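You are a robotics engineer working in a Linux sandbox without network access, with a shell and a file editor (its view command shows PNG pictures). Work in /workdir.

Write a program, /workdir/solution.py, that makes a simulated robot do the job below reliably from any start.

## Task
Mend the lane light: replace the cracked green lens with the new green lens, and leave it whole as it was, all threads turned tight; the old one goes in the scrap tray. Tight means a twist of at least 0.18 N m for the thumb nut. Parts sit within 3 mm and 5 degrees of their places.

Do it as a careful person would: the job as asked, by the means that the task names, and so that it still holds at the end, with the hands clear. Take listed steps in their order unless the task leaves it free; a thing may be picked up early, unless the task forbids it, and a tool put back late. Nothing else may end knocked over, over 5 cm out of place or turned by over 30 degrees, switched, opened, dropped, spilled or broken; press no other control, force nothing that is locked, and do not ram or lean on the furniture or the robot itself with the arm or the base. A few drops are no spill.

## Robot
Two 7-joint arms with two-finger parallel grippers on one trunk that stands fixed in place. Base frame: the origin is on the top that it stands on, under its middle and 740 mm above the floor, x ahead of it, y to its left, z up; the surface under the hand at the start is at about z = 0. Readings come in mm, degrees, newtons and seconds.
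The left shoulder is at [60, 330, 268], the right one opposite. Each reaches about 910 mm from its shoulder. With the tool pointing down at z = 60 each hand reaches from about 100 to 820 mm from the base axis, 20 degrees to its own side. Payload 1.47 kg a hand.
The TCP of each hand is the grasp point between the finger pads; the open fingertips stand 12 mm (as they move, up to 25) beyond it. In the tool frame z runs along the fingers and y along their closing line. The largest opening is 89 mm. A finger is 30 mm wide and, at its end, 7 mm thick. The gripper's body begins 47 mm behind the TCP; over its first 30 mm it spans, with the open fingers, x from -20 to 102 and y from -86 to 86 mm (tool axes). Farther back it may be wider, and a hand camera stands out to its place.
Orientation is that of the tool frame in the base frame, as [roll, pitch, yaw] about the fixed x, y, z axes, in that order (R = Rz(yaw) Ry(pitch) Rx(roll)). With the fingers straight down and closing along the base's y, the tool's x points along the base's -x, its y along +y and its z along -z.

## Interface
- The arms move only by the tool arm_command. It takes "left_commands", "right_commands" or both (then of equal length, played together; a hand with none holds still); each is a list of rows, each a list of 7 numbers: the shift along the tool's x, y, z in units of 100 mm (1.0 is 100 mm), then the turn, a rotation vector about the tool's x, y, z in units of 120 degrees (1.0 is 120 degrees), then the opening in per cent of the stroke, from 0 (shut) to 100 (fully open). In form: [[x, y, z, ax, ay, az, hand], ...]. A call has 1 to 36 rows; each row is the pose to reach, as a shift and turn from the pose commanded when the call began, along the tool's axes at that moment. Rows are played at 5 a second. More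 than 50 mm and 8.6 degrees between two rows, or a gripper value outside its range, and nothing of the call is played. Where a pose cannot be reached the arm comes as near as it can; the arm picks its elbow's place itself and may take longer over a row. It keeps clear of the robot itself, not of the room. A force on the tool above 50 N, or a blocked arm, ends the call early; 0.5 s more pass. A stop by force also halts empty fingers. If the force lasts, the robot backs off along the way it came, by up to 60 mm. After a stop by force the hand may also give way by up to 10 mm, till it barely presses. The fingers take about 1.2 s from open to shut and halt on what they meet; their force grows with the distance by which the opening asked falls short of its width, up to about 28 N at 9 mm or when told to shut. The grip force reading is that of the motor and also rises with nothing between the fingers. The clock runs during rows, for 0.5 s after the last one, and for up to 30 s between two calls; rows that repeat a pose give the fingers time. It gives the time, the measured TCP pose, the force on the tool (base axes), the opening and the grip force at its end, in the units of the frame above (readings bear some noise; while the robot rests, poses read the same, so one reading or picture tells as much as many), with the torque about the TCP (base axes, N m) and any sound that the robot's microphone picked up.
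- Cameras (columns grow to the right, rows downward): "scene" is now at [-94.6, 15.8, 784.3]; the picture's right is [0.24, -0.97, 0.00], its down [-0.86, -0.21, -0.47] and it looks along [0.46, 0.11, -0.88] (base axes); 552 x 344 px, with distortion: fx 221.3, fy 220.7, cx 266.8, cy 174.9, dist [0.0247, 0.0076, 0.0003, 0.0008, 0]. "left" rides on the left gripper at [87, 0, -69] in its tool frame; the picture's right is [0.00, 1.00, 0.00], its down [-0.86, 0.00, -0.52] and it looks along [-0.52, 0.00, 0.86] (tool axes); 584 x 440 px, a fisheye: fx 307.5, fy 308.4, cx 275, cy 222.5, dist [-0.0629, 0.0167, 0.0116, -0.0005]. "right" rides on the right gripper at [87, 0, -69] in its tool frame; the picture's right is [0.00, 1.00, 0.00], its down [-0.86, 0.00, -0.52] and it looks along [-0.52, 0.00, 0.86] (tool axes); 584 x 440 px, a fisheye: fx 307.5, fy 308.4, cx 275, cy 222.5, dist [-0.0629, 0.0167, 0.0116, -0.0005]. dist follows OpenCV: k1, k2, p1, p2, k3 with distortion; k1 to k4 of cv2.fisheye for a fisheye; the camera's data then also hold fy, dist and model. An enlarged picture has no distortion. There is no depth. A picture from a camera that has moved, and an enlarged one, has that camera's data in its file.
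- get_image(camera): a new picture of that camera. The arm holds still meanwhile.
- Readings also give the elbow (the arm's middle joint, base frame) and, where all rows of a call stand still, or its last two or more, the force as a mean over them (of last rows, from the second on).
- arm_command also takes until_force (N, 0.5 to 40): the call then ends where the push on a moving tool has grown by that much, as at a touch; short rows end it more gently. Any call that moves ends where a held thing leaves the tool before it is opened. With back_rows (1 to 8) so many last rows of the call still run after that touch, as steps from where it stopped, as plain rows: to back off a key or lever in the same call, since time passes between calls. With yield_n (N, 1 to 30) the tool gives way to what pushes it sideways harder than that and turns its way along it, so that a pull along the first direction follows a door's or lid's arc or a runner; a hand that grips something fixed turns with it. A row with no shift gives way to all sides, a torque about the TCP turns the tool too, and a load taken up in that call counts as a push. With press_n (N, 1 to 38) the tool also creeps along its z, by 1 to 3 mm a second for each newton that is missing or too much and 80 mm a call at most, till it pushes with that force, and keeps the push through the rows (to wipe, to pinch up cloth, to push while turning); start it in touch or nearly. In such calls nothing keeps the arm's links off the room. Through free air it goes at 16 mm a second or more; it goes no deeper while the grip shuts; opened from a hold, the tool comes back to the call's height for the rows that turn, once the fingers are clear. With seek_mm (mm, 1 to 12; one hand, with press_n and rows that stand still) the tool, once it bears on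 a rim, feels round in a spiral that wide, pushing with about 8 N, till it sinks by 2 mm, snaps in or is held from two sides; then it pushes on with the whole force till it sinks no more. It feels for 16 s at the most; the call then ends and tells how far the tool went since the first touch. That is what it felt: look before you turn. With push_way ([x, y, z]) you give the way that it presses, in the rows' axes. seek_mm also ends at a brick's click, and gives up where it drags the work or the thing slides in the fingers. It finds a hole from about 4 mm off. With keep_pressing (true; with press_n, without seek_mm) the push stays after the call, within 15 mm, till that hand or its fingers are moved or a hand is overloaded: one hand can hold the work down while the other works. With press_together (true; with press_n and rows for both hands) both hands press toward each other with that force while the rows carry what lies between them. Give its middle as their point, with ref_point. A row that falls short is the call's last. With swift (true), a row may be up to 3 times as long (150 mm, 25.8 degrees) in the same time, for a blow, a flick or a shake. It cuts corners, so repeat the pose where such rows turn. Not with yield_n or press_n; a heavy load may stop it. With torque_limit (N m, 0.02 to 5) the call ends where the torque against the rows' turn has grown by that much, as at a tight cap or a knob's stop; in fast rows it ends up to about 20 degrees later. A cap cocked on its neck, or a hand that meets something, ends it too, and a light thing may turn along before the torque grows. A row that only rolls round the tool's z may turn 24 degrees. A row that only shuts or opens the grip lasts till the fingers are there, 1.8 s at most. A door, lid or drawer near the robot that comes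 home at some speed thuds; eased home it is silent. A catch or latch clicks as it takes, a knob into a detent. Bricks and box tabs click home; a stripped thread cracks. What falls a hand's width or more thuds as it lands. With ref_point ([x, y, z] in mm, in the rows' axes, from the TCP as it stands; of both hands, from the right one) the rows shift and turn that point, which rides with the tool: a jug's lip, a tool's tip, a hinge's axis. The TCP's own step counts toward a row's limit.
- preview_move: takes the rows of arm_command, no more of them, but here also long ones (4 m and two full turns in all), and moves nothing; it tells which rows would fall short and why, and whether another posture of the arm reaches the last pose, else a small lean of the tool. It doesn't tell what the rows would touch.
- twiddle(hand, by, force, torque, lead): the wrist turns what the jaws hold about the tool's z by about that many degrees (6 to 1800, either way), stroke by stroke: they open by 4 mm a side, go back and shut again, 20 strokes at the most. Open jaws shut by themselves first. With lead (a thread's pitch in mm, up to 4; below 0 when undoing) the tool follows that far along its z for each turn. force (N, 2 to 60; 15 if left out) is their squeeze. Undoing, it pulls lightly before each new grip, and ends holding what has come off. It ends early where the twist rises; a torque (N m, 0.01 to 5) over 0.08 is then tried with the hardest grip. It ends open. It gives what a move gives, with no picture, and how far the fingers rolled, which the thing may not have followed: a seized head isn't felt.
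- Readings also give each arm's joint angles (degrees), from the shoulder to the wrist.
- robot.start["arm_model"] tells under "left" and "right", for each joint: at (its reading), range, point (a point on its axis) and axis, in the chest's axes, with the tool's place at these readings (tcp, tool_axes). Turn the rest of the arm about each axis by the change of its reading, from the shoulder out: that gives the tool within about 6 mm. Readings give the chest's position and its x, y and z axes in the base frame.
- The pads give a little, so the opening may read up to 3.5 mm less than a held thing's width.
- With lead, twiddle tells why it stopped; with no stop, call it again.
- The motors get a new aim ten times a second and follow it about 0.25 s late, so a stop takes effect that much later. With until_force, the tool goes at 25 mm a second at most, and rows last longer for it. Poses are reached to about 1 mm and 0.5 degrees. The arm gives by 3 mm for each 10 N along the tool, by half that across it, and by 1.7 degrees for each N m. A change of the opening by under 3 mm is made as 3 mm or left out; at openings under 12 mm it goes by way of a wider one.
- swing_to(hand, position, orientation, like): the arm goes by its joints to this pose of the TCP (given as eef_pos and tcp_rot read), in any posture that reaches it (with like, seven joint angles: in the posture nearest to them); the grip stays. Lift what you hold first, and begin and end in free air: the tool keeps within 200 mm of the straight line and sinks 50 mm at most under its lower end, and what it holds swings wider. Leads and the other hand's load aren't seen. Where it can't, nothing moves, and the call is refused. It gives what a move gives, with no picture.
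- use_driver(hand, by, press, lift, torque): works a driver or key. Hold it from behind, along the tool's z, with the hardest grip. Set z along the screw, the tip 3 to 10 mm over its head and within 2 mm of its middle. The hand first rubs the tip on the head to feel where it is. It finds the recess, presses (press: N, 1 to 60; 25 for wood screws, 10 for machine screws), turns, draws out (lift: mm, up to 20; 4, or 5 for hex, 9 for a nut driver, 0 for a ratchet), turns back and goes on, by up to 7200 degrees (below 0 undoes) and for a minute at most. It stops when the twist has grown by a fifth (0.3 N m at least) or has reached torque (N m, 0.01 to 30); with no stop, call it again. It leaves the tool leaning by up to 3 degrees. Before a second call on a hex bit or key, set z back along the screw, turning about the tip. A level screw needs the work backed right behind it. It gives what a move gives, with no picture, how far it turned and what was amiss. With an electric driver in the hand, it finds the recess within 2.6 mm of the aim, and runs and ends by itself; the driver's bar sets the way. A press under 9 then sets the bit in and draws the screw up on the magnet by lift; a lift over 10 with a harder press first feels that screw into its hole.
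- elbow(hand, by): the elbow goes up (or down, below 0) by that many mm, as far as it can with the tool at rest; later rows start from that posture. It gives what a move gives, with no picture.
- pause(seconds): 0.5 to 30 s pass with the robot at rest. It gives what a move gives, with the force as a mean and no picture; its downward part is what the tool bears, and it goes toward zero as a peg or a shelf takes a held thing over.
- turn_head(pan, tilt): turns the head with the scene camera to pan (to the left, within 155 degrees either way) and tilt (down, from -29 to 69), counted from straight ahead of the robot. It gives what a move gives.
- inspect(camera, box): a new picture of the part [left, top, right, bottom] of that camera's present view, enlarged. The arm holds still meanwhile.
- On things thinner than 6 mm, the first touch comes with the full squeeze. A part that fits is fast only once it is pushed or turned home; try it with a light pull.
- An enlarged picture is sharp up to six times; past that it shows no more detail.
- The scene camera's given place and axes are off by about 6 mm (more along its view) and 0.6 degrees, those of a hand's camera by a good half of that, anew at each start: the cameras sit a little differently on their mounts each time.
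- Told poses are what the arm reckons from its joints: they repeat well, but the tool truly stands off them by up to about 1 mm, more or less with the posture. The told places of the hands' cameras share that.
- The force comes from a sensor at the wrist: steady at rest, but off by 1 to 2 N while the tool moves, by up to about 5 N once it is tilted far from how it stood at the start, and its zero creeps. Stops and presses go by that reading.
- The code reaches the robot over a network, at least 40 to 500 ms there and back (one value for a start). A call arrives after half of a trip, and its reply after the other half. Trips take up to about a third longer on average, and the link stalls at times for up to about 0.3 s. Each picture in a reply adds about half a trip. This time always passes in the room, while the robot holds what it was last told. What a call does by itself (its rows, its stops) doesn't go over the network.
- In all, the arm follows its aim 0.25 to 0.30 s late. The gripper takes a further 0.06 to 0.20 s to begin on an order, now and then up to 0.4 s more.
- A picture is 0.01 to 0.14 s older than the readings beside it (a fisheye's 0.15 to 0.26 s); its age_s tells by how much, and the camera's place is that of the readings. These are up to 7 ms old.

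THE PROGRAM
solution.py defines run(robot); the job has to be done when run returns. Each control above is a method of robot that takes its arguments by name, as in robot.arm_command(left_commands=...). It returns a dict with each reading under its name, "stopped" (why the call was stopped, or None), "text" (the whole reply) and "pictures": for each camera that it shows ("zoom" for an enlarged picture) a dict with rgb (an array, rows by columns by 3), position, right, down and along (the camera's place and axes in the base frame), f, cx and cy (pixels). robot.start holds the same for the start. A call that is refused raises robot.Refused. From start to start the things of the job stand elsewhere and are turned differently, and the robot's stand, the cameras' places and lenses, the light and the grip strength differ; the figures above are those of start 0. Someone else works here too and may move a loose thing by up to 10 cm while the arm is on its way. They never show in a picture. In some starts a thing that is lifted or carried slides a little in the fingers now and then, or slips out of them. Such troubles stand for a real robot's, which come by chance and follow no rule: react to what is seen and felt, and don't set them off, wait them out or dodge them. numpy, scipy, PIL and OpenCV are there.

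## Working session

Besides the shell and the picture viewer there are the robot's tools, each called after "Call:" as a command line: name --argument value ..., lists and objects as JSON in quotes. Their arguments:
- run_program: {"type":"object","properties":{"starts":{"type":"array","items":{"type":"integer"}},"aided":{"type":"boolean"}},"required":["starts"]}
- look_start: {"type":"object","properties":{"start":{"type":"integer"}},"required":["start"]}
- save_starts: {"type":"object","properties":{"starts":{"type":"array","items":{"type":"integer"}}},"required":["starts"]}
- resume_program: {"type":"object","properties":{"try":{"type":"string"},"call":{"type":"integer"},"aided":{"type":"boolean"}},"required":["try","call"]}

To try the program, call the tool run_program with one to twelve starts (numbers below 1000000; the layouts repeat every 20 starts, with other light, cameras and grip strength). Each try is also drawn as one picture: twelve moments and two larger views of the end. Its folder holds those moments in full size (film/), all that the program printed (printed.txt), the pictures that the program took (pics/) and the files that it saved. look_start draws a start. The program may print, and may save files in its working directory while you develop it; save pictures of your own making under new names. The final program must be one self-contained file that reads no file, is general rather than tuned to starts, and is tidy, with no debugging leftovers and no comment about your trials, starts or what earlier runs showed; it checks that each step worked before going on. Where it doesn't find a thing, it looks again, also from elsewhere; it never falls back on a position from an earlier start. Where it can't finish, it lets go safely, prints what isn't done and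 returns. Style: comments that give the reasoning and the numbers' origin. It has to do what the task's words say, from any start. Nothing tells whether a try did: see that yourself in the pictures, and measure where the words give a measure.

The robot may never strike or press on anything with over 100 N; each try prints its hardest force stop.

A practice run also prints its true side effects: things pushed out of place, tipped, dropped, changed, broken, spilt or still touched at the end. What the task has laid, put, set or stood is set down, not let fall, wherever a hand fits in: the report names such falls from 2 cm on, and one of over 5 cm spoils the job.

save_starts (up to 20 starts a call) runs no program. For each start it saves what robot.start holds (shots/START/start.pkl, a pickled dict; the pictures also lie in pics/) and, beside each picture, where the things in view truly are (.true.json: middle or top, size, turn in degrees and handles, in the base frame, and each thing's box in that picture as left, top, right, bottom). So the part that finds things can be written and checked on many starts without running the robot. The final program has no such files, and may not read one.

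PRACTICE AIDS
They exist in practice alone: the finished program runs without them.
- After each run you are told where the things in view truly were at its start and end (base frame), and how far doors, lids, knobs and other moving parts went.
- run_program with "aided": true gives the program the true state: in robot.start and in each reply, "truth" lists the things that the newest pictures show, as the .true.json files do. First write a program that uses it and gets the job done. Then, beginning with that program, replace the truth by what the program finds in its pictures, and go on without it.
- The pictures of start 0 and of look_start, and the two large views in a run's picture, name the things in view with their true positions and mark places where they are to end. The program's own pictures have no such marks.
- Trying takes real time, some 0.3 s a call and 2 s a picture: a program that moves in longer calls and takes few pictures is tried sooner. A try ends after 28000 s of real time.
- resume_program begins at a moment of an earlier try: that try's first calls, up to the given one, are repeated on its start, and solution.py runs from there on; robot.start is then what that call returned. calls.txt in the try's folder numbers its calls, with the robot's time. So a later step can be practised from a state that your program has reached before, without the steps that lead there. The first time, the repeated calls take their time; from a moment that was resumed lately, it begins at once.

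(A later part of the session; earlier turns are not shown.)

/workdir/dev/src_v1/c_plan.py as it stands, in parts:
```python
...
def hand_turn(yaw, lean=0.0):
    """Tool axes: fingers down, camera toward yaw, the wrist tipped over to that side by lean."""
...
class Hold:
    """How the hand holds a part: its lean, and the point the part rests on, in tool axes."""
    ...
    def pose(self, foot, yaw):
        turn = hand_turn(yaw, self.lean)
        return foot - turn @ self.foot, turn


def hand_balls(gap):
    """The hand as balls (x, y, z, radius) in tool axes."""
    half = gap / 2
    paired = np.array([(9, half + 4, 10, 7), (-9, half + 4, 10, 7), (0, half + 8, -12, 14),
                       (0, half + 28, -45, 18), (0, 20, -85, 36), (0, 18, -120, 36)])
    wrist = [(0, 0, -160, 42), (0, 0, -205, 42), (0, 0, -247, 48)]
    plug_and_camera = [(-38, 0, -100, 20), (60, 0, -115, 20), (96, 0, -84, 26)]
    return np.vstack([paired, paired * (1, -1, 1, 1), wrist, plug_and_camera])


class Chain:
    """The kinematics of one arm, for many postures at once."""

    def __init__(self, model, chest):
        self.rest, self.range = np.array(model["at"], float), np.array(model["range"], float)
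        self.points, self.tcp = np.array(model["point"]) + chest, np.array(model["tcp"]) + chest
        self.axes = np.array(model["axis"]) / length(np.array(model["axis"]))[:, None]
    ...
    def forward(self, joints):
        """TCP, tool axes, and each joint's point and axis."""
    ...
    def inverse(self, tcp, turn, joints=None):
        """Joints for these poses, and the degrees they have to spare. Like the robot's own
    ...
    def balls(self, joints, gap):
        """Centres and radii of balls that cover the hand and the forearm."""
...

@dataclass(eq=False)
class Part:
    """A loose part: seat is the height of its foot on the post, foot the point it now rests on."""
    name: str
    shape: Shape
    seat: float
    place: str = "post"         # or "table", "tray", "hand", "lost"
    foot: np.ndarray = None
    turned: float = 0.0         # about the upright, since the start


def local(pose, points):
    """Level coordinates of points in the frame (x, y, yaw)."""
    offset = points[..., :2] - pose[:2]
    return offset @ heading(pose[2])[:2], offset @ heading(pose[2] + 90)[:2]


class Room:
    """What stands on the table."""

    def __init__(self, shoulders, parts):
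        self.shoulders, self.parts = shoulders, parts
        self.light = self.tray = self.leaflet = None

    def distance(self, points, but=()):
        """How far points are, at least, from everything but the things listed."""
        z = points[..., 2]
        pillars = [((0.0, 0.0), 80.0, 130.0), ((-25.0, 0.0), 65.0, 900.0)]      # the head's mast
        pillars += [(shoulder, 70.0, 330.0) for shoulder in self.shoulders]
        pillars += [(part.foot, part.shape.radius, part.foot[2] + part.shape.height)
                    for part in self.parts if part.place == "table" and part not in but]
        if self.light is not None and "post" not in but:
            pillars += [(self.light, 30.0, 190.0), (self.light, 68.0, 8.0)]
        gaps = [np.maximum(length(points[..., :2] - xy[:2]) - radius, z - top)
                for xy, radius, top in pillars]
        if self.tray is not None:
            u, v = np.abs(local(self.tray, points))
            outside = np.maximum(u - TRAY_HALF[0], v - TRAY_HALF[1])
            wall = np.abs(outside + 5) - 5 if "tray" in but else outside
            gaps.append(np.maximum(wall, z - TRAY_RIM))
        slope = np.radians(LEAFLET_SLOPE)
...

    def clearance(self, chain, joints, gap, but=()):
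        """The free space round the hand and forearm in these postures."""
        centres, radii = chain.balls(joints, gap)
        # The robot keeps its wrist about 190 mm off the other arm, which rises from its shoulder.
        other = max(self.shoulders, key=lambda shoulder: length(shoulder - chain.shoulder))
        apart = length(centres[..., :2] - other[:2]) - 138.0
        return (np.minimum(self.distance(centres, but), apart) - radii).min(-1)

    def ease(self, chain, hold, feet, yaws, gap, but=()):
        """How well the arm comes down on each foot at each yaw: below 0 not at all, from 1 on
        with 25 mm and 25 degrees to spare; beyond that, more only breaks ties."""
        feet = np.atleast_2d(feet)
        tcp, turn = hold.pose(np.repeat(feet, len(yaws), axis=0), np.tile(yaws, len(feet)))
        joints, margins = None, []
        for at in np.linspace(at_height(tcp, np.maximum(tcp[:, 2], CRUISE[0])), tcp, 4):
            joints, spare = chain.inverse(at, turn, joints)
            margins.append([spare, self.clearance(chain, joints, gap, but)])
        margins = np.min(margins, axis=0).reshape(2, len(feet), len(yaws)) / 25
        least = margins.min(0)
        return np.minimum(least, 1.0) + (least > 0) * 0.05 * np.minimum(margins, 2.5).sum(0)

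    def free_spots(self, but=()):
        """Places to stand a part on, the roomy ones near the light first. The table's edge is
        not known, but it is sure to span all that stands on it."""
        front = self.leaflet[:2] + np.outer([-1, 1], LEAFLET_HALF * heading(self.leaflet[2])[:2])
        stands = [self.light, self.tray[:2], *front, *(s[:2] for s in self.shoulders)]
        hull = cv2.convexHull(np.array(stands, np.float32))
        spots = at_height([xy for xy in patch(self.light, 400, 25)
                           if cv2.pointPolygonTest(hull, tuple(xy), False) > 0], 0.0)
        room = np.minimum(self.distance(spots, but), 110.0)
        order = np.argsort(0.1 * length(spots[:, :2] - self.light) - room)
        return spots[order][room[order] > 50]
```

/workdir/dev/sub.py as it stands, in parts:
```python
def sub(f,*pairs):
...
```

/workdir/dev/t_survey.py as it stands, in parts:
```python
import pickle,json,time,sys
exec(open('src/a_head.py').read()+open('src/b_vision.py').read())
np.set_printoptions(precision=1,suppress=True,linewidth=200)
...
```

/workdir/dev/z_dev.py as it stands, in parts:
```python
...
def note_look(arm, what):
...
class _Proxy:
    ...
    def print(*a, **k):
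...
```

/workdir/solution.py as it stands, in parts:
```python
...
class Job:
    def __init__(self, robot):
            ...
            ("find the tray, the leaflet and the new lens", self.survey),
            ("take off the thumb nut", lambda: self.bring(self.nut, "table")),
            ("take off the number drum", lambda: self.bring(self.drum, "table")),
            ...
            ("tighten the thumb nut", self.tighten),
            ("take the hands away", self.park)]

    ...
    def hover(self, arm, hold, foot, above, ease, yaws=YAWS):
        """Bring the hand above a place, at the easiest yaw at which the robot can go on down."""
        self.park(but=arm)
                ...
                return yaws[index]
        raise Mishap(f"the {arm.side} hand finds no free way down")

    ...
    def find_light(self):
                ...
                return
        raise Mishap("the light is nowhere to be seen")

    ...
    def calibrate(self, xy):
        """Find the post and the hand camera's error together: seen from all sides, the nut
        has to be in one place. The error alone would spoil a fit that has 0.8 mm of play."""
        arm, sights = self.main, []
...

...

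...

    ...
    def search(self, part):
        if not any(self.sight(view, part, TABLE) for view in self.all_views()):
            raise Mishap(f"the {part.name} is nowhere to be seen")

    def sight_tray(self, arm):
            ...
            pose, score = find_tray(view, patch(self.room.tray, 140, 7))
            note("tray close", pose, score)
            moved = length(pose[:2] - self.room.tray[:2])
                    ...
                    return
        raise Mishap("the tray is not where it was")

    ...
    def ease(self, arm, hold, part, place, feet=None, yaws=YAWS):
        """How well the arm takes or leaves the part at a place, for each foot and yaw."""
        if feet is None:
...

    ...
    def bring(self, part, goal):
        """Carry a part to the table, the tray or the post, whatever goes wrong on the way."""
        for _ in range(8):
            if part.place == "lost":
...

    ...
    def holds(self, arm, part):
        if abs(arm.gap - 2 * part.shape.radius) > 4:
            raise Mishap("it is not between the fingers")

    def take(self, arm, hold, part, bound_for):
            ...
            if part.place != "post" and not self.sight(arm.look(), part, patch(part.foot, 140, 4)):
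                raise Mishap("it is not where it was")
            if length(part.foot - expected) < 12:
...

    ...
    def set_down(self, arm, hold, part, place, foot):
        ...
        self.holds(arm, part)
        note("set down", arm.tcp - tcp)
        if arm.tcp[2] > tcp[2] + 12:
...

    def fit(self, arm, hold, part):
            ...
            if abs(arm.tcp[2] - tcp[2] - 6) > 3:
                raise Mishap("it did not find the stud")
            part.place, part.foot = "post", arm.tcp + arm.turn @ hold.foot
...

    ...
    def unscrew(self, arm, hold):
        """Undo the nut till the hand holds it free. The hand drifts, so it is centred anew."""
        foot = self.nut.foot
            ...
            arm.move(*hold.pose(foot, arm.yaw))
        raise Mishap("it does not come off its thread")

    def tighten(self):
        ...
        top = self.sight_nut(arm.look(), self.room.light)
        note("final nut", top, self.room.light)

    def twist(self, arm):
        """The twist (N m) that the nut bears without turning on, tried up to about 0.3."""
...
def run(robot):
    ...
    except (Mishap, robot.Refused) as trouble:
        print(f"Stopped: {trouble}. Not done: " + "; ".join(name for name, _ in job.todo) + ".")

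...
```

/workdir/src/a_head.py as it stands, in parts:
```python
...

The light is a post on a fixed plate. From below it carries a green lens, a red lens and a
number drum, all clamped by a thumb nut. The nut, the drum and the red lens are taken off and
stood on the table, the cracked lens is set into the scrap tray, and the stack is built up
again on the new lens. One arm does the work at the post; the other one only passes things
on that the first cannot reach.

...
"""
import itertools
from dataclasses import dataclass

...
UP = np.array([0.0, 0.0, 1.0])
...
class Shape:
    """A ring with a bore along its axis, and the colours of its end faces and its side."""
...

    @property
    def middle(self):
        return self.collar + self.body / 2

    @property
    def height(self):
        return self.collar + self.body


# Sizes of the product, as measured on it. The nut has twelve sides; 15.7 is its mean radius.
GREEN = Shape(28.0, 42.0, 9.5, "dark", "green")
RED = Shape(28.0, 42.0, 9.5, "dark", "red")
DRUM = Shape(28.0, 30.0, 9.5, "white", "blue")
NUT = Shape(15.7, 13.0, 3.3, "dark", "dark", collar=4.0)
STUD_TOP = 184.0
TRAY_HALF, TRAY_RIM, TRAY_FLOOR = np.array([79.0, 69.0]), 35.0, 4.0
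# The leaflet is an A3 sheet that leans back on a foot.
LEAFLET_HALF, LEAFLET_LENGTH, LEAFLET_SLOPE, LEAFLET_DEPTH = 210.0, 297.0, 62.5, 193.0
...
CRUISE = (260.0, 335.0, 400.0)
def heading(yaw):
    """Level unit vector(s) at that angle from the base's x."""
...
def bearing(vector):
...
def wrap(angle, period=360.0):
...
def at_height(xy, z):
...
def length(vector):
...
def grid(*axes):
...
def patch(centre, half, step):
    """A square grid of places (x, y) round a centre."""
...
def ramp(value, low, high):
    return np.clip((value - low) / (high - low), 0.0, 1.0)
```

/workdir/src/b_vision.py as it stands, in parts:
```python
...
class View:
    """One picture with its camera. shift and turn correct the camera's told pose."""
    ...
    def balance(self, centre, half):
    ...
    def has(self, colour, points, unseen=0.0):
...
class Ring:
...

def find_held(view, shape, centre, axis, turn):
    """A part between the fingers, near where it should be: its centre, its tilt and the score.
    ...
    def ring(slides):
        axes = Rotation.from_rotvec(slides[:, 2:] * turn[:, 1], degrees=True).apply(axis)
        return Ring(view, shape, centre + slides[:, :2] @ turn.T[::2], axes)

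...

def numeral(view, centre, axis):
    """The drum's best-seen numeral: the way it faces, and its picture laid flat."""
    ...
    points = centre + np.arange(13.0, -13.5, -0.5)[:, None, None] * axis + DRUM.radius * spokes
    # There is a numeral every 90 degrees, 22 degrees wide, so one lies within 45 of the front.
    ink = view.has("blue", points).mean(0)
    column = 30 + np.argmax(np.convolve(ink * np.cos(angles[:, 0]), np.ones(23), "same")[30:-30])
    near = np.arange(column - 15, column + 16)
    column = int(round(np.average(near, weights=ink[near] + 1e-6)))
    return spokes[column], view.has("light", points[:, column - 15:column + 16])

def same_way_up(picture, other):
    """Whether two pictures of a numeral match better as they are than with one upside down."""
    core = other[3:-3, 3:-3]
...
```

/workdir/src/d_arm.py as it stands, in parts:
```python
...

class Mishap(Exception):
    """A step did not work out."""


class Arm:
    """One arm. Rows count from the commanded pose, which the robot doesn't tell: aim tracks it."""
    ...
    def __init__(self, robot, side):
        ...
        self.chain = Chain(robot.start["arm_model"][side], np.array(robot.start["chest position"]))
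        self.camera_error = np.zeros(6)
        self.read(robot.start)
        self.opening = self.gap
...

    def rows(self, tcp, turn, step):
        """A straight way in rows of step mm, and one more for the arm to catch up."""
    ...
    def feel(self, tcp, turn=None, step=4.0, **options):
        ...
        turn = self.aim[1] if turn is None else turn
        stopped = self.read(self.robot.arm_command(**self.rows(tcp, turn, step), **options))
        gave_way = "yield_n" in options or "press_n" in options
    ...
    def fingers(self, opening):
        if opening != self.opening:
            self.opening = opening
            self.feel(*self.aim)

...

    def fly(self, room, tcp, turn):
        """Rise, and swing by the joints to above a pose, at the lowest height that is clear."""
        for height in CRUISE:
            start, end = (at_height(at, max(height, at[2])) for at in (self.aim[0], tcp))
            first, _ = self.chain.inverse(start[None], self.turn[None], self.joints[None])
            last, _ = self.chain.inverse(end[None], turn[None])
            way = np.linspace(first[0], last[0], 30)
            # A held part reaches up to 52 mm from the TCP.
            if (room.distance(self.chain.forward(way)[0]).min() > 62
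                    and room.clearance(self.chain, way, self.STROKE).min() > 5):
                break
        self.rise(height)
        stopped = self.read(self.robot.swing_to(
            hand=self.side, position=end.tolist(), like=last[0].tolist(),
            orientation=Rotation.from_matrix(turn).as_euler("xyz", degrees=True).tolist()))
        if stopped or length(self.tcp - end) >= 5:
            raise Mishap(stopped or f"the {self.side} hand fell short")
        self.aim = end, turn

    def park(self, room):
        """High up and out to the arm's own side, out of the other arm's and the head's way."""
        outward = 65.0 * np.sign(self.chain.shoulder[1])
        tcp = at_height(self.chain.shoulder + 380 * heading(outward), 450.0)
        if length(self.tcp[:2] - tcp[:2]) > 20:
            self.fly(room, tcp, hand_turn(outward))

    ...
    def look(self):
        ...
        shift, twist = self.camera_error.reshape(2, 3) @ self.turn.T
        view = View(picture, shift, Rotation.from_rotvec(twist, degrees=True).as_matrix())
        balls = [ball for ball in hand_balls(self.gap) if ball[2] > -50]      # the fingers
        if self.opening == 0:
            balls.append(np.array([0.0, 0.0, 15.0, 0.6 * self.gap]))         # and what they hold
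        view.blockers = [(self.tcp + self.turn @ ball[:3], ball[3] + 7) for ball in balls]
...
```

```bash
cd /workdir && python - <<'E'
import sys; sys.path.insert(0,'dev')
from sub import sub
sub('src/a_head.py','''One arm does the work at the post; the other one only passes things
on that the first cannot reach.''','''One arm works at a time, the one that is better placed for the step.
Each step is checked by sight or touch. A part that has moved or slipped is looked for, stood
up if it has fallen over, and carried anew.''',
'from dataclasses import dataclass','from dataclasses import dataclass, field',
'15.7 is its','15.6 is its','Shape(15.7, 13.0, 3.3,','Shape(15.6, 13.0, 3.0,',
'STUD_TOP = 184.0\n','''# The post rises from a white base, narrows in a cone and ends in an M6 stud.
POST_RADIUS, BASE_TOP, CONE_FOOT, CONE_TOP, STUD_TOP = 9.0, 56.0, 160.0, 168.0, 184.0
THREAD = 6.0        # the nut's travel, from the start of its thread to its seat
''',
'''    return np.clip((value - low) / (high - low), 0.0, 1.0)
''','''    return np.clip((value - low) / (high - low), 0.0, 1.0)


def spin(vector):
    """The turn(s) about a vector, by its length in degrees."""
    return Rotation.from_rotvec(vector, degrees=True).as_matrix()


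class Mishap(Exception):
    """A step did not work out."""
''')
sub('src/b_vision.py','''        axes = Rotation.from_rotvec(slides[:, 2:] * turn[:, 1], degrees=True).apply(axis)
''','''        axes = spin(slides[:, 2:] * turn[:, 1]) @ UP
''','def find_held(view, shape, centre, axis, turn):','def find_held(view, shape, centre, turn):',
('def numeral(','    # There is a numeral'),'''def numeral(view, centre):
    """The upright drum's best-seen numeral: its bearing, and its picture laid flat."""
    angles = np.arange(-80.0, 81.0)
    bearings = bearing(view.origin - centre) + angles
    heights = np.arange(13.0, -13.5, -0.5)[:, None, None]
    points = centre + heights * UP + DRUM.radius * heading(bearings)
''','''    column = 30 + np.argmax(np.convolve(ink * np.cos(angles[:, 0]), np.ones(23), "same")[30:-30])
''','''    shown = np.convolve(ink * np.cos(np.radians(angles)), np.ones(23), "same")
    column = 30 + np.argmax(shown[30:-30])
''','return spokes[column],','return bearings[column],')
sub('src/c_plan.py','''        return foot - turn @ self.foot, turn
''','''        return foot - turn @ self.foot, turn

    def tipped(self, shape):
        """The same grip with the part on its side: the hand leans 90 degrees the other way."""
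        lean = self.lean - np.copysign(90.0, self.lean)
        centre = self.foot + hand_turn(0.0, self.lean).T @ (shape.middle * UP)
        return Hold(lean, centre - hand_turn(0.0, lean).T @ (shape.radius * UP))


# The holds on a standing part; the first is the one for work at the post. In all of them the
# fingertips (22 to 25 mm beyond the TCP) stay just over what the part stands on. Over the red
# lens the palm would meet the stud at a rise of 39, so for the green one, lower still, the hand
# has to lean past the post. The table limits the lean: at 40 degrees the camera is just above it.
HOLDS = {GREEN: [Hold.at(25.0, 40.0, 8.0), Hold.at(36.0), Hold.at(25.0, -50.0, 8.0)],
         RED: [Hold.at(43.0), Hold.at(25.0, 40.0, 8.0), Hold.at(25.0, -50.0, 8.0)],
         DRUM: [Hold.at(28.0), Hold.at(22.0, 40.0, 9.0), Hold.at(22.0, -50.0, 9.0)],
         NUT: [Hold.at(29.0), Hold.at(13.0, 40.0, 20.0), Hold.at(13.0, -50.0, 20.0)]}
YAWS = np.arange(0.0, 360.0, 10.0)
''',
('@dataclass(eq=False)\nclass Part','def local('),'''@dataclass(eq=False)
class Part:
    """A loose part, and what is known of where it is."""
    name: str
    shape: Shape
    seat: float                 # the height of its foot on the whole light
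    place: str = "post"         # or "table", "tray", "hand", "lost"
    foot: np.ndarray = None     # the point under its middle that it rests on
    axis: np.ndarray = field(default_factory=UP.copy)       # toward the end that belongs on top
    turned: float = 0.0         # its yaw since the start; while it is held, less the hand's
    fallen: bool = False        # if so, it may be any way up

    @property
    def lies(self):
        return abs(self.axis[2]) < 0.5

    @property
    def upright(self):
        return self.axis[2] > 0.5

    def holds(self):
        """Pairs of holds to take and to leave it with, the best first. If it is not upright,
        those tip it by a quarter turn toward that; the last pair only moves it."""
        holds = HOLDS[self.shape]
        if self.upright:
            return [(hold, hold) for hold in holds]
        tipping = [(hold, hold.tipped(self.shape)) for hold in holds if hold.lean]
        if self.lies:
            flat = Hold.at(self.shape.radius + 13.0)
            return [pair[::-1] for pair in tipping] + [(flat, flat)]
        return tipping + [(holds[0], holds[0])]

    def yaws(self, hold):
        """The hand's yaws for taking it. If it lies, the wrist leans toward its upper end."""
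        if not self.lies:
            return YAWS
        return bearing(self.axis) + np.array([0.0, 180.0])[[hold.lean >= 0, hold.lean <= 0]]


''',
'''        pillars += [(part.foot, part.shape.radius, part.foot[2] + part.shape.height)
                    for part in self.parts if part.place == "table" and part not in but]
''','''        for part in self.parts:
            if part.place in ("table", "tray") and part not in but:
                radius, height = part.shape.radius, part.shape.height
                if part.lies:
                    radius, height = np.hypot(radius, height / 2), 2 * radius
                pillars.append((part.foot, radius, part.foot[2] + height))
''',
'''            pillars += [(self.light, 30.0, 190.0), (self.light, 68.0, 8.0)]
''','''            pillars += [(self.light, 68.0, 8.0), (self.light, GREEN.radius, self.stack_top(but)),
                        (self.light, POST_RADIUS, STUD_TOP)]
''',
'''    def distance(self, points, but=()):''','''    def stack_top(self, but=()):
        return BASE_TOP + sum(part.shape.height for part in self.parts
                              if part.place == "post" and part not in but)

    def in_tray(self, points):
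        u, v = np.abs(local(self.tray, points))
        return (u < TRAY_HALF[0]) & (v < TRAY_HALF[1])

    def place_of(self, foot):
        if length(foot[:2] - self.light) < POST_RADIUS:
            return "post"
        return "tray" if self.in_tray(foot) else "table"

    def distance(self, points, but=()):''',
('    def clearance(self',None),'''    def clearance(self, chain, joints, gap, but=()):
        """The free space round the hand and forearm in these postures: to the things on the
        table, and to the other arm, from whose shoulder the robot keeps its wrist 190 mm off."""
        centres, radii = chain.balls(joints, gap)
        other = max(self.shoulders, key=lambda shoulder: length(shoulder - chain.shoulder))
        apart = length(centres[..., :2] - other[:2]) - 140.0
        return (np.stack([self.distance(centres, but), apart]) - radii).min(-1)

    def ease(self, chain, hold, feet, yaws, gap, but=()):
        """How well the arm comes down on each foot at each yaw: below 0 not at all, from 1 on
        with 25 mm and 25 degrees to spare; beyond that, more only breaks ties."""
        tcp, turn = hold.pose(np.repeat(feet.reshape(-1, 3), len(yaws), axis=0),
                              np.tile(yaws, feet.size // 3))
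        joints, margins = None, []
        for at in np.linspace(at_height(tcp, np.maximum(tcp[:, 2], CRUISE[0])), tcp, 4):
            joints, spare = chain.inverse(at, turn, joints)
            margins.append([spare, self.clearance(chain, joints, gap, but).min(0)])
        margins = np.min(margins, axis=0).reshape(2, *feet.shape[:-1], len(yaws)) / 25
        least = margins.min(0)
        return np.minimum(least, 1.0) + (least > 0) * 0.05 * np.minimum(margins, 2.5).sum(0)

    def free_spots(self, part):
        """Places to stand a part on, the roomy ones near the light first. The table's edge is
        not known, but it is sure to span all that stands on it."""
        stands = [self.light, *(shoulder[:2] for shoulder in self.shoulders)]
        stands += [other.foot[:2] for other in self.parts if other.place == "table"]
        for pose, corners in ((self.tray, grid((-1, 1), (-1, 1)) * TRAY_HALF),
                              (self.leaflet, grid((-1, 1), (0, 1)) * (LEAFLET_HALF, LEAFLET_DEPTH))):
            stands.extend(pose[:2] + corners @ heading(pose[2] + np.array([0, 90]))[:, :2])
        hull = cv2.convexHull(np.array(stands, np.float32))
        spots = at_height([xy for xy in patch(self.light, 400, 25)
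                           if cv2.pointPolygonTest(hull, tuple(xy), False) > 0], 0.0)
        room = np.minimum(self.distance(spots, [part]), 100.0)
        # Within 240 mm of a shoulder, its own arm is cramped and the other one is kept off.
        cramped = sum(np.maximum(240.0 - length(spots[:, :2] - shoulder[:2]), 0.0)
                      for shoulder in self.shoulders)
        order = np.argsort(0.15 * length(spots[:, :2] - self.light) + cramped - room)
        return spots[order][room[order] > part.shape.radius + 15][:60]

    def resting_points(self, part, places, eye):
        """The points, at these places or up the post, on which the eye could see a part rest."""
        top = self.stack_top([part])
        feet = at_height(places, np.where(length(places - self.light) < GREEN.radius, top,
                                          TRAY_FLOOR * self.in_tray(places)))
        for share in np.linspace(0.0, min(1.0, CRUISE[0] / eye[2]), 8)[:-1]:
            points = feet + part.shape.height * UP
            feet = feet[self.distance(points + share * (eye - points), [part, "tray"]) > 0]
        return np.vstack([feet, [at_height(self.light, z) for z in np.linspace(top, STUD_TOP, 40)]])


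def first_good(ease, enough):
    """The first of several choices that is easy enough, or else nearly as easy as any."""
    if np.max(ease, initial=0.0) <= 0:
        raise Mishap("no hand finds a free way for it")
    return np.argmax(ease >= min(enough, 0.8 * np.max(ease)))
''')
sub('src/d_arm.py','''class Mishap(Exception):
    """A step did not work out."""


''','',
'''        self.camera_error = np.zeros(6)
''','''        self.camera_error = np.zeros(6)     # its mount's shift and turn, in tool axes
        self.post = None                    # where the post is by this arm's own reckoning
        self.load = None                    # the shape that it carries
''',
'''    def rows(self, tcp''','''    @property
    def holding(self):
        """Whether the load is still there; fingers that lose it may shut on the post instead."""
        return self.load is not None and self.gap > 0.8 * self.load.radius

    def follow(self, reply):
        """Like read, for a move, in which the load may have slipped out."""
        stopped = self.read(reply)
        if self.load and (not self.holding or "left the tool" in (stopped or "")):
            raise Mishap("it slipped out of the fingers")
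        return stopped

    def rows(self, tcp''',
'stopped = self.read(self.robot.arm_command(','stopped = self.follow(self.robot.arm_command(',
'''            self.opening = opening
''','''            self.opening, self.load = opening, None
''',
('    def fly(self','    def park(self'),'''    def fly(self, room, tcp, turn):
        """Rise, and swing by the joints to above a pose, at the lowest height that is clear."""
        def way(height):
            start, end = (at_height(at, max(height, at[2])) for at in (self.aim[0], tcp))
            first, _ = self.chain.inverse(start[None], self.turn[None], self.joints[None])
            last, _ = self.chain.inverse(end[None], turn[None])
            return np.linspace(first[0], last[0], 30)

        def clear(height):
            joints = way(height)
            to_arm = room.clearance(self.chain, joints, self.STROKE)[0].min()
            to_load = room.distance(self.chain.forward(joints)[0]).min() - 52   # a lens's far edge
            return min(to_arm, to_load, 8.0) - height / 100

        height = max(CRUISE, key=clear)
        end, posture = at_height(tcp, max(height, tcp[2])), way(height)[-1]
        self.rise(height)
        stopped = self.follow(self.robot.swing_to(
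            hand=self.side, position=end.tolist(), like=posture.tolist(),
            orientation=Rotation.from_matrix(turn).as_euler("xyz", degrees=True).tolist()))
        if stopped or length(self.tcp - end) >= 5:
            raise Mishap(stopped or f"the {self.side} hand fell short")
        self.aim = end, turn

''',
'''        view = View(picture, shift, Rotation.from_rotvec(twist, degrees=True).as_matrix())
''','''        view = View(picture, shift, spin(twist))
''',
'''        if self.opening == 0:
''','''        if self.load:
''')
E
cat > src/e_job.py <<'E'


# ---------------------------------------------------------------------------------------------
# Finding things.
# ---------------------------------------------------------------------------------------------

TABLE = grid(np.arange(-50.0, 800.0, 4.0), np.arange(-750.0, 750.0, 4.0))       # all in reach


class Scout:
    """Moves the head and the hands about, and keeps the room up to date with what they see."""

    def __init__(self, robot, parts):
        self.robot = robot
        self.arms = [Arm(robot, "left"), Arm(robot, "right")]
        self.room = Room([arm.chain.shoulder for arm in self.arms], parts)
        self.head_error = np.zeros(3)

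    def nearest_arms(self, *places):
        return sorted(self.arms, key=lambda arm: max(length(arm.chain.shoulder[:2] - xy[:2])
                                                     for xy in places))

    def park(self, but=None):
        for arm in self.arms:
            if arm is not but:
                arm.park(self.room)

    def hover(self, arm, hold, foot, above, ease, yaws=YAWS):
        """Bring the hand above a place, at the easiest yaw at which the robot can go on down."""
        for index in np.argsort(-ease)[:6]:
            if ease[index] <= 0:
                break
            self.park(but=arm)
            tcp, turn = hold.pose(foot, yaws[index])
            try:
                arm.fly(self.room, tcp + above * UP, turn)
            except self.robot.Refused:
                continue
            if arm.reaches(tcp):
                if arm.tcp[2] > tcp[2] + above + 2:
                    arm.move(tcp + above * UP)
                return yaws[index]
        raise Mishap(f"the {arm.side} hand finds no free way down")

    def look_down(self, arms, xy, height, yaws=YAWS, lean=0.0):
        """The view from above a place, by the first arm that gets there: a list of one or none."""
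        hold, foot = Hold.at(0.0, lean), at_height(xy, height)
        for arm in arms:
            try:
                ease = self.room.ease(arm.chain, hold, foot, yaws, arm.gap)
                self.hover(arm, hold, foot, 0.0, ease, yaws)
                return [arm.look()]
            except Mishap:
                continue
        return []

    def all_views(self, near=None):
        """Ever more views of the table: of a likely place, the head's, the hands' outward."""
        if near is not None:
            yield from self.look_down(self.nearest_arms(near), near, CRUISE[1])
        self.park()
        self.robot.turn_head(pan=0, tilt=62)
        picture = self.robot.get_image(camera="scene")["pictures"]["scene"]
        yield View(picture, self.head_error).balance((280.0, 0.0), 250.0)
        for reach, facing, angle in grid((280.0, 430.0), (180.0, 0.0), (35.0, -35.0, 0.0)):
            xy, yaws = reach * heading(angle), angle + facing + np.arange(-30.0, 31.0, 10.0)
            yield from self.look_down(self.nearest_arms(xy), xy, CRUISE[-1], yaws)

    def find(self, name, finder, sure):
        for view in self.all_views():
            pose, score = finder(view, TABLE[::3])
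            note(name, pose, score)
            if score > sure:
                return pose
        raise Mishap(f"the {name} is nowhere to be seen")

    def sight_nut(self, view, near):
        """The middle of the nut, taken to be as high as on the whole light; None if not seen."""
        seat = self.room.stack_top() - NUT.height
        foot, _, score = find_ring(view, NUT, at_height(patch(near, 48, 3), seat))
        note("nut", foot, score)
        if score > 0.65 and view.has("dark", view.arc(foot, 23.0, -90, 90)).mean() < 0.5:
            return foot + NUT.middle * UP
        return None

    def calibrate(self, arm, xy):
        """Find the post and the hand camera's error together: seen from all sides, the nut
        has to be in one place. The error alone would spoil a fit that has 0.8 mm of play."""
        sights = []
        for yaws, height, lean in ((YAWS[:6], 295, 0), (YAWS[12:18], 295, 0), (YAWS[24:30], 295, 0),
                                   (YAWS, 400, 0), (YAWS, 305, HOLDS[GREEN][0].lean)):
            for view in self.look_down([arm], xy, height, yaws, lean):
                middle = self.sight_nut(view, xy)
                if middle is not None:
                    sights.append((view.origin, middle - view.origin, arm.turn))
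                    xy = middle[:2]

        def misses(guess):
            error, found = guess[2:], []
            for origin, ray, turn in sights:
                shift, way = turn @ error[:3], spin(turn @ error[3:]) @ ray
                found.extend((origin + shift + way * (ray[2] - shift[2]) / way[2])[:2] - guess[:2])
            # Each over its usual size: 0.4 mm for the arm's pose, 3 mm and 0.35 deg for the mount.
            return np.concatenate([np.array(found) / 0.4, error[:3] / 3.0, error[3:] / 0.35])

        fit = least_squares(misses, [*xy, *np.zeros(6)], loss="soft_l1", f_scale=2.0)
        note("calib", arm.side, fit.x, fit.fun[:-6] * 0.4)
        if np.sum(length(fit.fun[:-6].reshape(-1, 2)) < 4) >= 4:
            arm.post, arm.camera_error = fit.x[:2], fit.x[2:]
            self.room.light = arm.post

    def find_post(self):
        for view in self.all_views():
            xy, score = find_light(view, TABLE)
            note("light", xy, score)
            if score > 0.15:
                for arm in self.nearest_arms(xy)[::-1]:
                    self.calibrate(arm, xy)
            if self.room.light is not None:
                if view.picture.get("model") != "fisheye":      # the post gives the head's error too
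                    self.head_error = at_height(self.room.light - xy, 0.0)
                return
        raise Mishap("the light is nowhere to be seen")

    def sight_tray(self, view):
        """Look whether the tray is where it was, and say so. A view of part of it fits many
        poses, so another pose has to fit clearly better."""
        pose, score = find_tray(view, patch(self.room.tray, 140, 7))
        note("tray close", pose, score, tray_score(view, self.room.tray[None])[0])
        if score < max(0.55, tray_score(view, self.room.tray[None])[0] + 0.1):
            return True
        self.room.tray = pose
        return False

    def sight(self, view, part, places, sure=0.6):
        """Look for a part among these places; note where it is, or that it is lost."""
        feet = self.room.resting_points(part, places, view.origin)
        foot, axis, score = find_ring(view, part.shape, feet, part.fallen)
        note("sight", part.name, foot, axis, score)
        if score < sure:
            part.place = "lost"
            return False
        part.place, part.foot = self.room.place_of(foot), foot
        part.axis = -axis if axis @ part.axis < -0.5 else axis      # from here both ends look alike
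        return True

    def search(self, part):
        """Find a part, near where it was or anywhere. Each find is checked from close by, where
        the right thing scores 0.85 or so and others stay under 0.7."""
        last = part.foot
        for view in self.all_views(last):
            for places in [TABLE] if last is None else [patch(last, 160, 4), TABLE]:
                if self.sight(view, part, places):
                    part.place = "lost"
                    for close in self.look_down(self.nearest_arms(part.foot), part.foot, CRUISE[0]):
                        if self.sight(close, part, patch(part.foot, 40, 4), sure=0.72):
                            return
        raise Mishap(f"the {part.name} is nowhere to be seen")


# ---------------------------------------------------------------------------------------------
# The job.
# ---------------------------------------------------------------------------------------------

# The task asks for 0.18 N m. The margin covers the wrist sensor's noise and the thread's settling.
TIGHT = 0.28


class Job(Scout):
    """The steps of the repair."""

    def __init__(self, robot):
        self.new = Part("new lens", GREEN, BASE_TOP, "lost")
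        self.old = Part("cracked lens", GREEN, BASE_TOP)
        self.red = Part("red lens", RED, self.old.seat + GREEN.height)
        self.drum = Part("number drum", DRUM, self.red.seat + RED.height)
        self.nut = Part("thumb nut", NUT, self.drum.seat + DRUM.height)
        super().__init__(robot, [self.new, self.old, self.red, self.drum, self.nut])
        self.grip = None        # the arm that last took a part, and the hold to leave it with
        self.numeral = None     # the bearing and the picture of the drum's numeral, as it was

    def steps(self):
        yield "find the light and what is round it", self.survey
        for verb, part, goal in (("take off", self.nut, "table"), ("take off", self.drum, "table"),
                                 ("take off", self.red, "table"), ("scrap", self.old, "tray"),
                                 ("fit", self.new, "post"), ("fit", self.red, "post"),
                                 ("fit", self.drum, "post"), ("screw on", self.nut, "post")):
            yield f"{verb} the {part.name}", functools.partial(self.bring, part, goal)
        yield "take the hands away", self.park

    def survey(self):
        room = self.room
        self.find_post()
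        for part in (self.old, self.red, self.drum, self.nut):
            part.foot = at_height(room.light, part.seat)
        room.leaflet = self.find("leaflet", find_leaflet, 0.72)
        room.tray = self.find("tray", find_tray, 0.55)
        self.search(self.new)
        for view in self.look_down(self.nearest_arms(room.tray), room.tray, CRUISE[0]):
            self.sight_tray(view)

    # Choosing how to carry a part

    @staticmethod
    def opening(part, place):
        return 2 * part.shape.radius + (12.0 if place == "tray" else 24.0)

    def ease(self, arm, hold, part, place, feet, yaws=YAWS):
        """How well the arm takes or leaves the part at a place, for each foot and yaw."""
        ease = self.room.ease(arm.chain, hold, feet, yaws, self.opening(part, place), [part, place])
        if place == "post" and (arm.post is None or hold is not HOLDS[part.shape][0]):
            return np.minimum(ease, -1.0)
        return ease

    def route(self, part, goal):
        """The arm, the two holds, the place and the spot for the next carry: to the goal if one
        grip does it, else to a free spot from which another grip or the other arm can go on."""
        last, foot = "post", at_height(self.room.light, part.seat)
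        if goal == "tray":
            last, foot = "tray", at_height(self.room.tray, TRAY_FLOOR)
        spots = self.room.free_spots(part)

        @functools.cache
        def at_spots(arm, hold):
            return self.ease(arm, hold, part, "table", spots, YAWS[::3]).max(1)

        def at_last(arm, hold):
            return self.ease(arm, hold, part, last, foot).max()

        usual = HOLDS[part.shape][0]
        onward = np.max([np.minimum(at_spots(arm, usual), at_last(arm, usual))
                         for arm in self.arms], axis=0)
        direct, indirect = [], []
        for (take, leave), arm in itertools.product(part.holds(), self.nearest_arms(part.foot, foot)):
            start = self.ease(arm, take, part, part.place, part.foot, part.yaws(take)).max()
            if goal == "tray" or goal == "post" and part.upright:
                direct.append((min(start, at_last(arm, leave)), arm, take, leave, goal, foot))
            there = np.minimum(at_spots(arm, leave), onward)
            if there.max() > 0:
                spot = spots[first_good(there, 0.8)]
                indirect.append((min(start, there.max()), arm, take, leave, "table", spot))
        ways = direct + indirect
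        note("ways", np.array([way[0] for way in ways]), len(direct))
        return ways[first_good(np.array([way[0] for way in ways]), 0.5)][1:]

    # Carrying it

    def bring(self, part, goal):
        """Carry a part to the table, the tray or the post, whatever goes wrong on the way.
        A part that merely fell there is taken up again and put there properly."""
        troubled = False
        for _ in range(14):
            try:
                if troubled:
                    self.recover(part)
                troubled = False
                if part.place == "lost":
                    break
                self.carry(part, *self.route(part, goal))
                if part.place == goal:
                    return
            except (Mishap, self.robot.Refused) as trouble:
                print(f"The {part.name}: {trouble}.")
                troubled = True
        if goal == "post" or part.place != goal:
            raise Mishap(f"the {part.name} could not be brought to the {goal}")

    def carry(self, part, arm, take, leave, place, foot):
        note("route", part.name, arm.side, take.lean, leave.lean, place, foot)
        self.grip = arm, leave
        self.take(arm, take, part, place)
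        if place != "post":
            self.set_down(arm, leave, part, place, foot)
        elif part is self.nut:
            self.screw_on(arm, leave)
        else:
            self.fit(arm, leave, part)

    def empty_hand(self, part):
        """Get the hand clear after a mishap. A part that it still has is stood on the table,
        so that it can be taken squarely again."""
        arm, hold = self.grip
        arm.read(self.robot.pause(seconds=1.5))     # empty fingers need 1.2 s to shut
        if not arm.holding:
            if part.place == "hand":
                part.place, part.foot, part.axis, part.fallen = "lost", arm.tcp, UP, True
                part.turned += arm.yaw
            arm.fingers(arm.opening or self.opening(part, "tray"))
        arm.rise(CRUISE[0], until_force=25)
        if arm.holding:
            spots = self.room.free_spots(part)
            ease = self.ease(arm, hold, part, "table", spots, YAWS[::3]).max(1)
            self.set_down(arm, hold, part, "table", spots[first_good(ease, 0.8)])

    def recover(self, part):
        if self.grip:
            self.empty_hand(part)
        if part.place == "lost":
            try:
                self.search(part)
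            except Mishap as trouble:
                print(f"{trouble}")

    def take(self, arm, hold, part, bound_for):
        """Grip a part and lift it clear. One that is loose is looked at just before."""
        on_post = part.place == "post"
        foot, axis, yaws = part.foot, part.axis, part.yaws(hold)
        if on_post:
            foot = part.foot = at_height(arm.post, foot[2])
        ease = self.ease(arm, hold, part, part.place, foot, yaws)
        if part is self.drum and bound_for == "post":   # the yaw here fixes the one at the post
            seat = at_height(arm.post, part.seat)
            ease = np.minimum(ease, self.ease(arm, hold, part, "post", seat, yaws - part.turned))
        arm.fingers(self.opening(part, part.place))
        yaw = self.hover(arm, hold, foot, 50.0 if on_post else 95.0, ease, yaws)
        if not on_post:
            if not self.sight(arm.look(), part, patch(foot, 40, 4)):
                raise Mishap("it is not where it was")
            if length(part.foot - foot) > 12 or part.axis @ axis < 0.9:
                raise Mishap("it has moved")
            yaw = min(part.yaws(hold), key=lambda other: abs(wrap(other - yaw)))
            arm.move(*hold.pose(part.foot + 50 * UP, yaw))
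        part.place = "lost"     # till the fingers are known to have it
        arm.move(*hold.pose(part.foot, yaw), step=5.0, until_force=6)
        if part is self.nut and on_post:
            self.unscrew(arm, hold)
        if part is self.drum and self.numeral is None:
            self.numeral = numeral(arm.look(), foot + DRUM.middle * UP)
        arm.fingers(0.0)
        if abs(arm.gap - 2 * part.shape.radius) > 4:
            raise Mishap("it is not between the fingers")
        arm.load = part.shape
        part.place, part.axis, part.turned = "hand", arm.turn.T @ part.axis, part.turned - arm.yaw
        arm.rise(CRUISE[0], step=20.0)

    def let_go(self, arm, part, place, foot):
        part.place, part.foot = place, foot
        part.axis, part.turned = arm.turn @ part.axis, part.turned + arm.yaw
        arm.fingers(self.opening(part, place))
        arm.rise(CRUISE[0])

    def set_down(self, arm, hold, part, place, foot):
        """Lower a part till it touches the table or the tray's floor, and let go of it."""
        for _ in range(4):
            ease = self.ease(arm, hold, part, place, foot)
            if abs((hand_turn(0.0, hold.lean) @ part.axis)[2]) < 0.5:
                # It is laid down, to be stood up next: leave room to lean toward either end.
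                leaning = self.ease(arm, HOLDS[GREEN][0], part, place, foot)
                ease = np.minimum(ease, np.maximum(np.minimum(leaning, np.roll(leaning, 18)), 0.01))
            yaw = self.hover(arm, hold, foot, 95.0 if place == "tray" else 60.0, ease)
            if place != "tray" or self.sight_tray(arm.look()):
                break
            foot = at_height(self.room.tray, TRAY_FLOOR)
        else:
            raise Mishap("the tray is not where it was")
        tcp, _ = hold.pose(foot, yaw)
        touched = arm.feel(tcp - 15 * UP, until_force=4)
        note("set down", arm.tcp - tcp)
        if not touched or arm.tcp[2] > tcp[2] + 12:
            raise Mishap("it did not come down on a free place")
        self.let_go(arm, part, place, foot)

    def true_hold(self, arm, hold, part):
        """The hold as it is by the hand's camera, for the part may have slid. The fit is good
        to about 1 mm and 1.5 degrees, and the post makes up for less than twice that."""
        view, rise = arm.look(), part.shape.middle * UP
        meant = arm.tcp + arm.turn @ hold.foot + rise
        centre, tilt, score = find_held(view, part.shape, meant, arm.turn)
        note("held", arm.turn.T @ (centre - meant), tilt, score)
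        if score < 0.6:
            centre, tilt = meant, 0.0
        if part is self.drum:
            seen, picture = numeral(view, centre)
            if part.fallen and not same_way_up(picture, self.numeral[1]):
                part.axis = -part.axis
                raise Mishap("it is upside down")
            slip = wrap(seen - self.numeral[0] - part.turned - arm.yaw, 90.0)
            note("drum slip", slip)
            part.turned += slip * (abs(slip) > 2.5)
        if length(centre - meant) < 2.5 and abs(tilt) < 4:
            return hold
        lean = hold.lean - tilt * (abs(tilt) >= 4) * (arm.turn[:, 1] @ heading(arm.yaw + 90))
        return Hold(lean, arm.turn.T @ (centre - arm.tcp) - hand_turn(0.0, lean).T @ rise)

    def fit(self, arm, hold, part):
        """Lower a lens or the drum over the post to its seat."""
        seat, above = at_height(arm.post, part.seat), STUD_TOP + 15 - part.seat
        yaws = np.array([-part.turned]) if part is self.drum else YAWS
        yaw = self.hover(arm, hold, seat, above, self.ease(arm, hold, part, "post", seat, yaws), yaws)
        hold = self.true_hold(arm, hold, part)
        tcp, turn = hold.pose(seat, -part.turned if part is self.drum else yaw)
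        arm.move(tcp + above * UP, turn)
        # The post's cone centres the bore; the hand gives way to it.
        arm.move(tcp + (CONE_TOP + 4 - part.seat) * UP, step=5.0, until_force=6)
        arm.feel(tcp + (CONE_FOOT - 8 - part.seat) * UP, step=2.0, until_force=20, yield_n=2.5)
        note("cone", arm.tcp - tcp)
        touched = arm.feel(at_height(arm.tcp, tcp[2] - 10), until_force=10, yield_n=2.5)
        note("seat", arm.tcp - tcp)
        if not touched or arm.tcp[2] > tcp[2] + 8:
            raise Mishap("it does not go down to its seat")
        self.let_go(arm, part, "post", seat)

    # The thumb nut

    def unscrew(self, arm, hold):
        """Undo the nut till the hand holds it free. The hand drifts, so it is centred anew."""
        foot = self.nut.foot
        for _ in range(8):
            _, rolled = arm.twiddle(-1800, 0.6)
            if arm.opening == 0:
                arm.rise(arm.tcp[2] + 12, step=3.0, until_force=12)
                return
            foot = at_height(foot, min(foot[2] + rolled / 360, self.nut.seat + THREAD))
            arm.move(*hold.pose(foot, arm.yaw))
        raise Mishap("it does not come off its thread")

    def screw_on(self, arm, hold):
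        """Feel the nut onto the start of its thread, run it down and turn it tight."""
        nut = self.nut
        foot = at_height(arm.post, nut.seat + THREAD)
        above = STUD_TOP - foot[2]
        yaw = self.hover(arm, hold, foot, above + 15, self.ease(arm, hold, nut, "post", foot))
        tcp, _ = hold.pose(foot, yaw)
        note_look(arm, "nut over post")
        arm.feel(tcp + (above + 2) * UP, step=3.0, until_force=4)
        arm.feel(*arm.aim, press_n=6, seek_mm=5)
        note("nut on", arm.tcp - tcp)
        if abs(arm.tcp[2] - tcp[2]) > 3:
            raise Mishap("it did not find the stud")
        # The fingers open between strokes, so till it is tight, the nut is not sure to be there.
        arm.load, nut.place, nut.foot, nut.axis = None, "lost", foot, UP
        for _ in range(6):
            stopped, rolled = arm.twiddle(1800, TIGHT)
            foot = at_height(foot, max(foot[2] - rolled / 360, nut.seat))
            arm.move(*hold.pose(foot, arm.yaw))
            if stopped and self.is_tight(arm):
                break
        else:
            raise Mishap("it does not get tight")
        # The camera looks down at 30 degrees, so a nut that jammed 3 mm up shows 1.7 mm aside.
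        nut.place, nut.foot = "post", foot
        arm.rise(CRUISE[0])
        middle = self.sight_nut(arm.look(), arm.post)
        note("final nut", None if middle is None else middle[:2] - arm.post)
        if middle is None or length(middle[:2] - arm.post) > 1.7:
            raise Mishap("it is not down on the drum")

    def is_tight(self, arm):
        """Whether the nut bears the twist. In a firm grip, a degree's roll adds up to 0.2 N m."""
        rest = arm.moment[2]
        arm.fingers(0.0)
        if abs(arm.gap - 2 * NUT.radius) > 4:
            raise Mishap("it is not between the fingers")
        tcp, turn = arm.aim
        for roll in range(1, 15):
            arm.move(tcp, turn @ spin(roll * UP))
            tight = arm.moment[2] - rest >= TIGHT
            note("twist", arm.moment[2] - rest, rest)
            if tight:
                break
        arm.fingers(self.opening(self.nut, "post"))
        arm.move(tcp, turn)
        return tight

    def give_up(self):
        """Leave nothing in the hands and take them away, as far as that can be done."""
        held = [functools.partial(self.empty_hand, part)
                for part in self.room.parts if part.place == "hand"]
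        for action in held + [self.park]:
            try:
                action()
            except (Mishap, self.robot.Refused) as trouble:
                print(f"While letting go: {trouble}.")


def run(robot):
    job = Job(robot)
    steps = list(job.steps())
    try:
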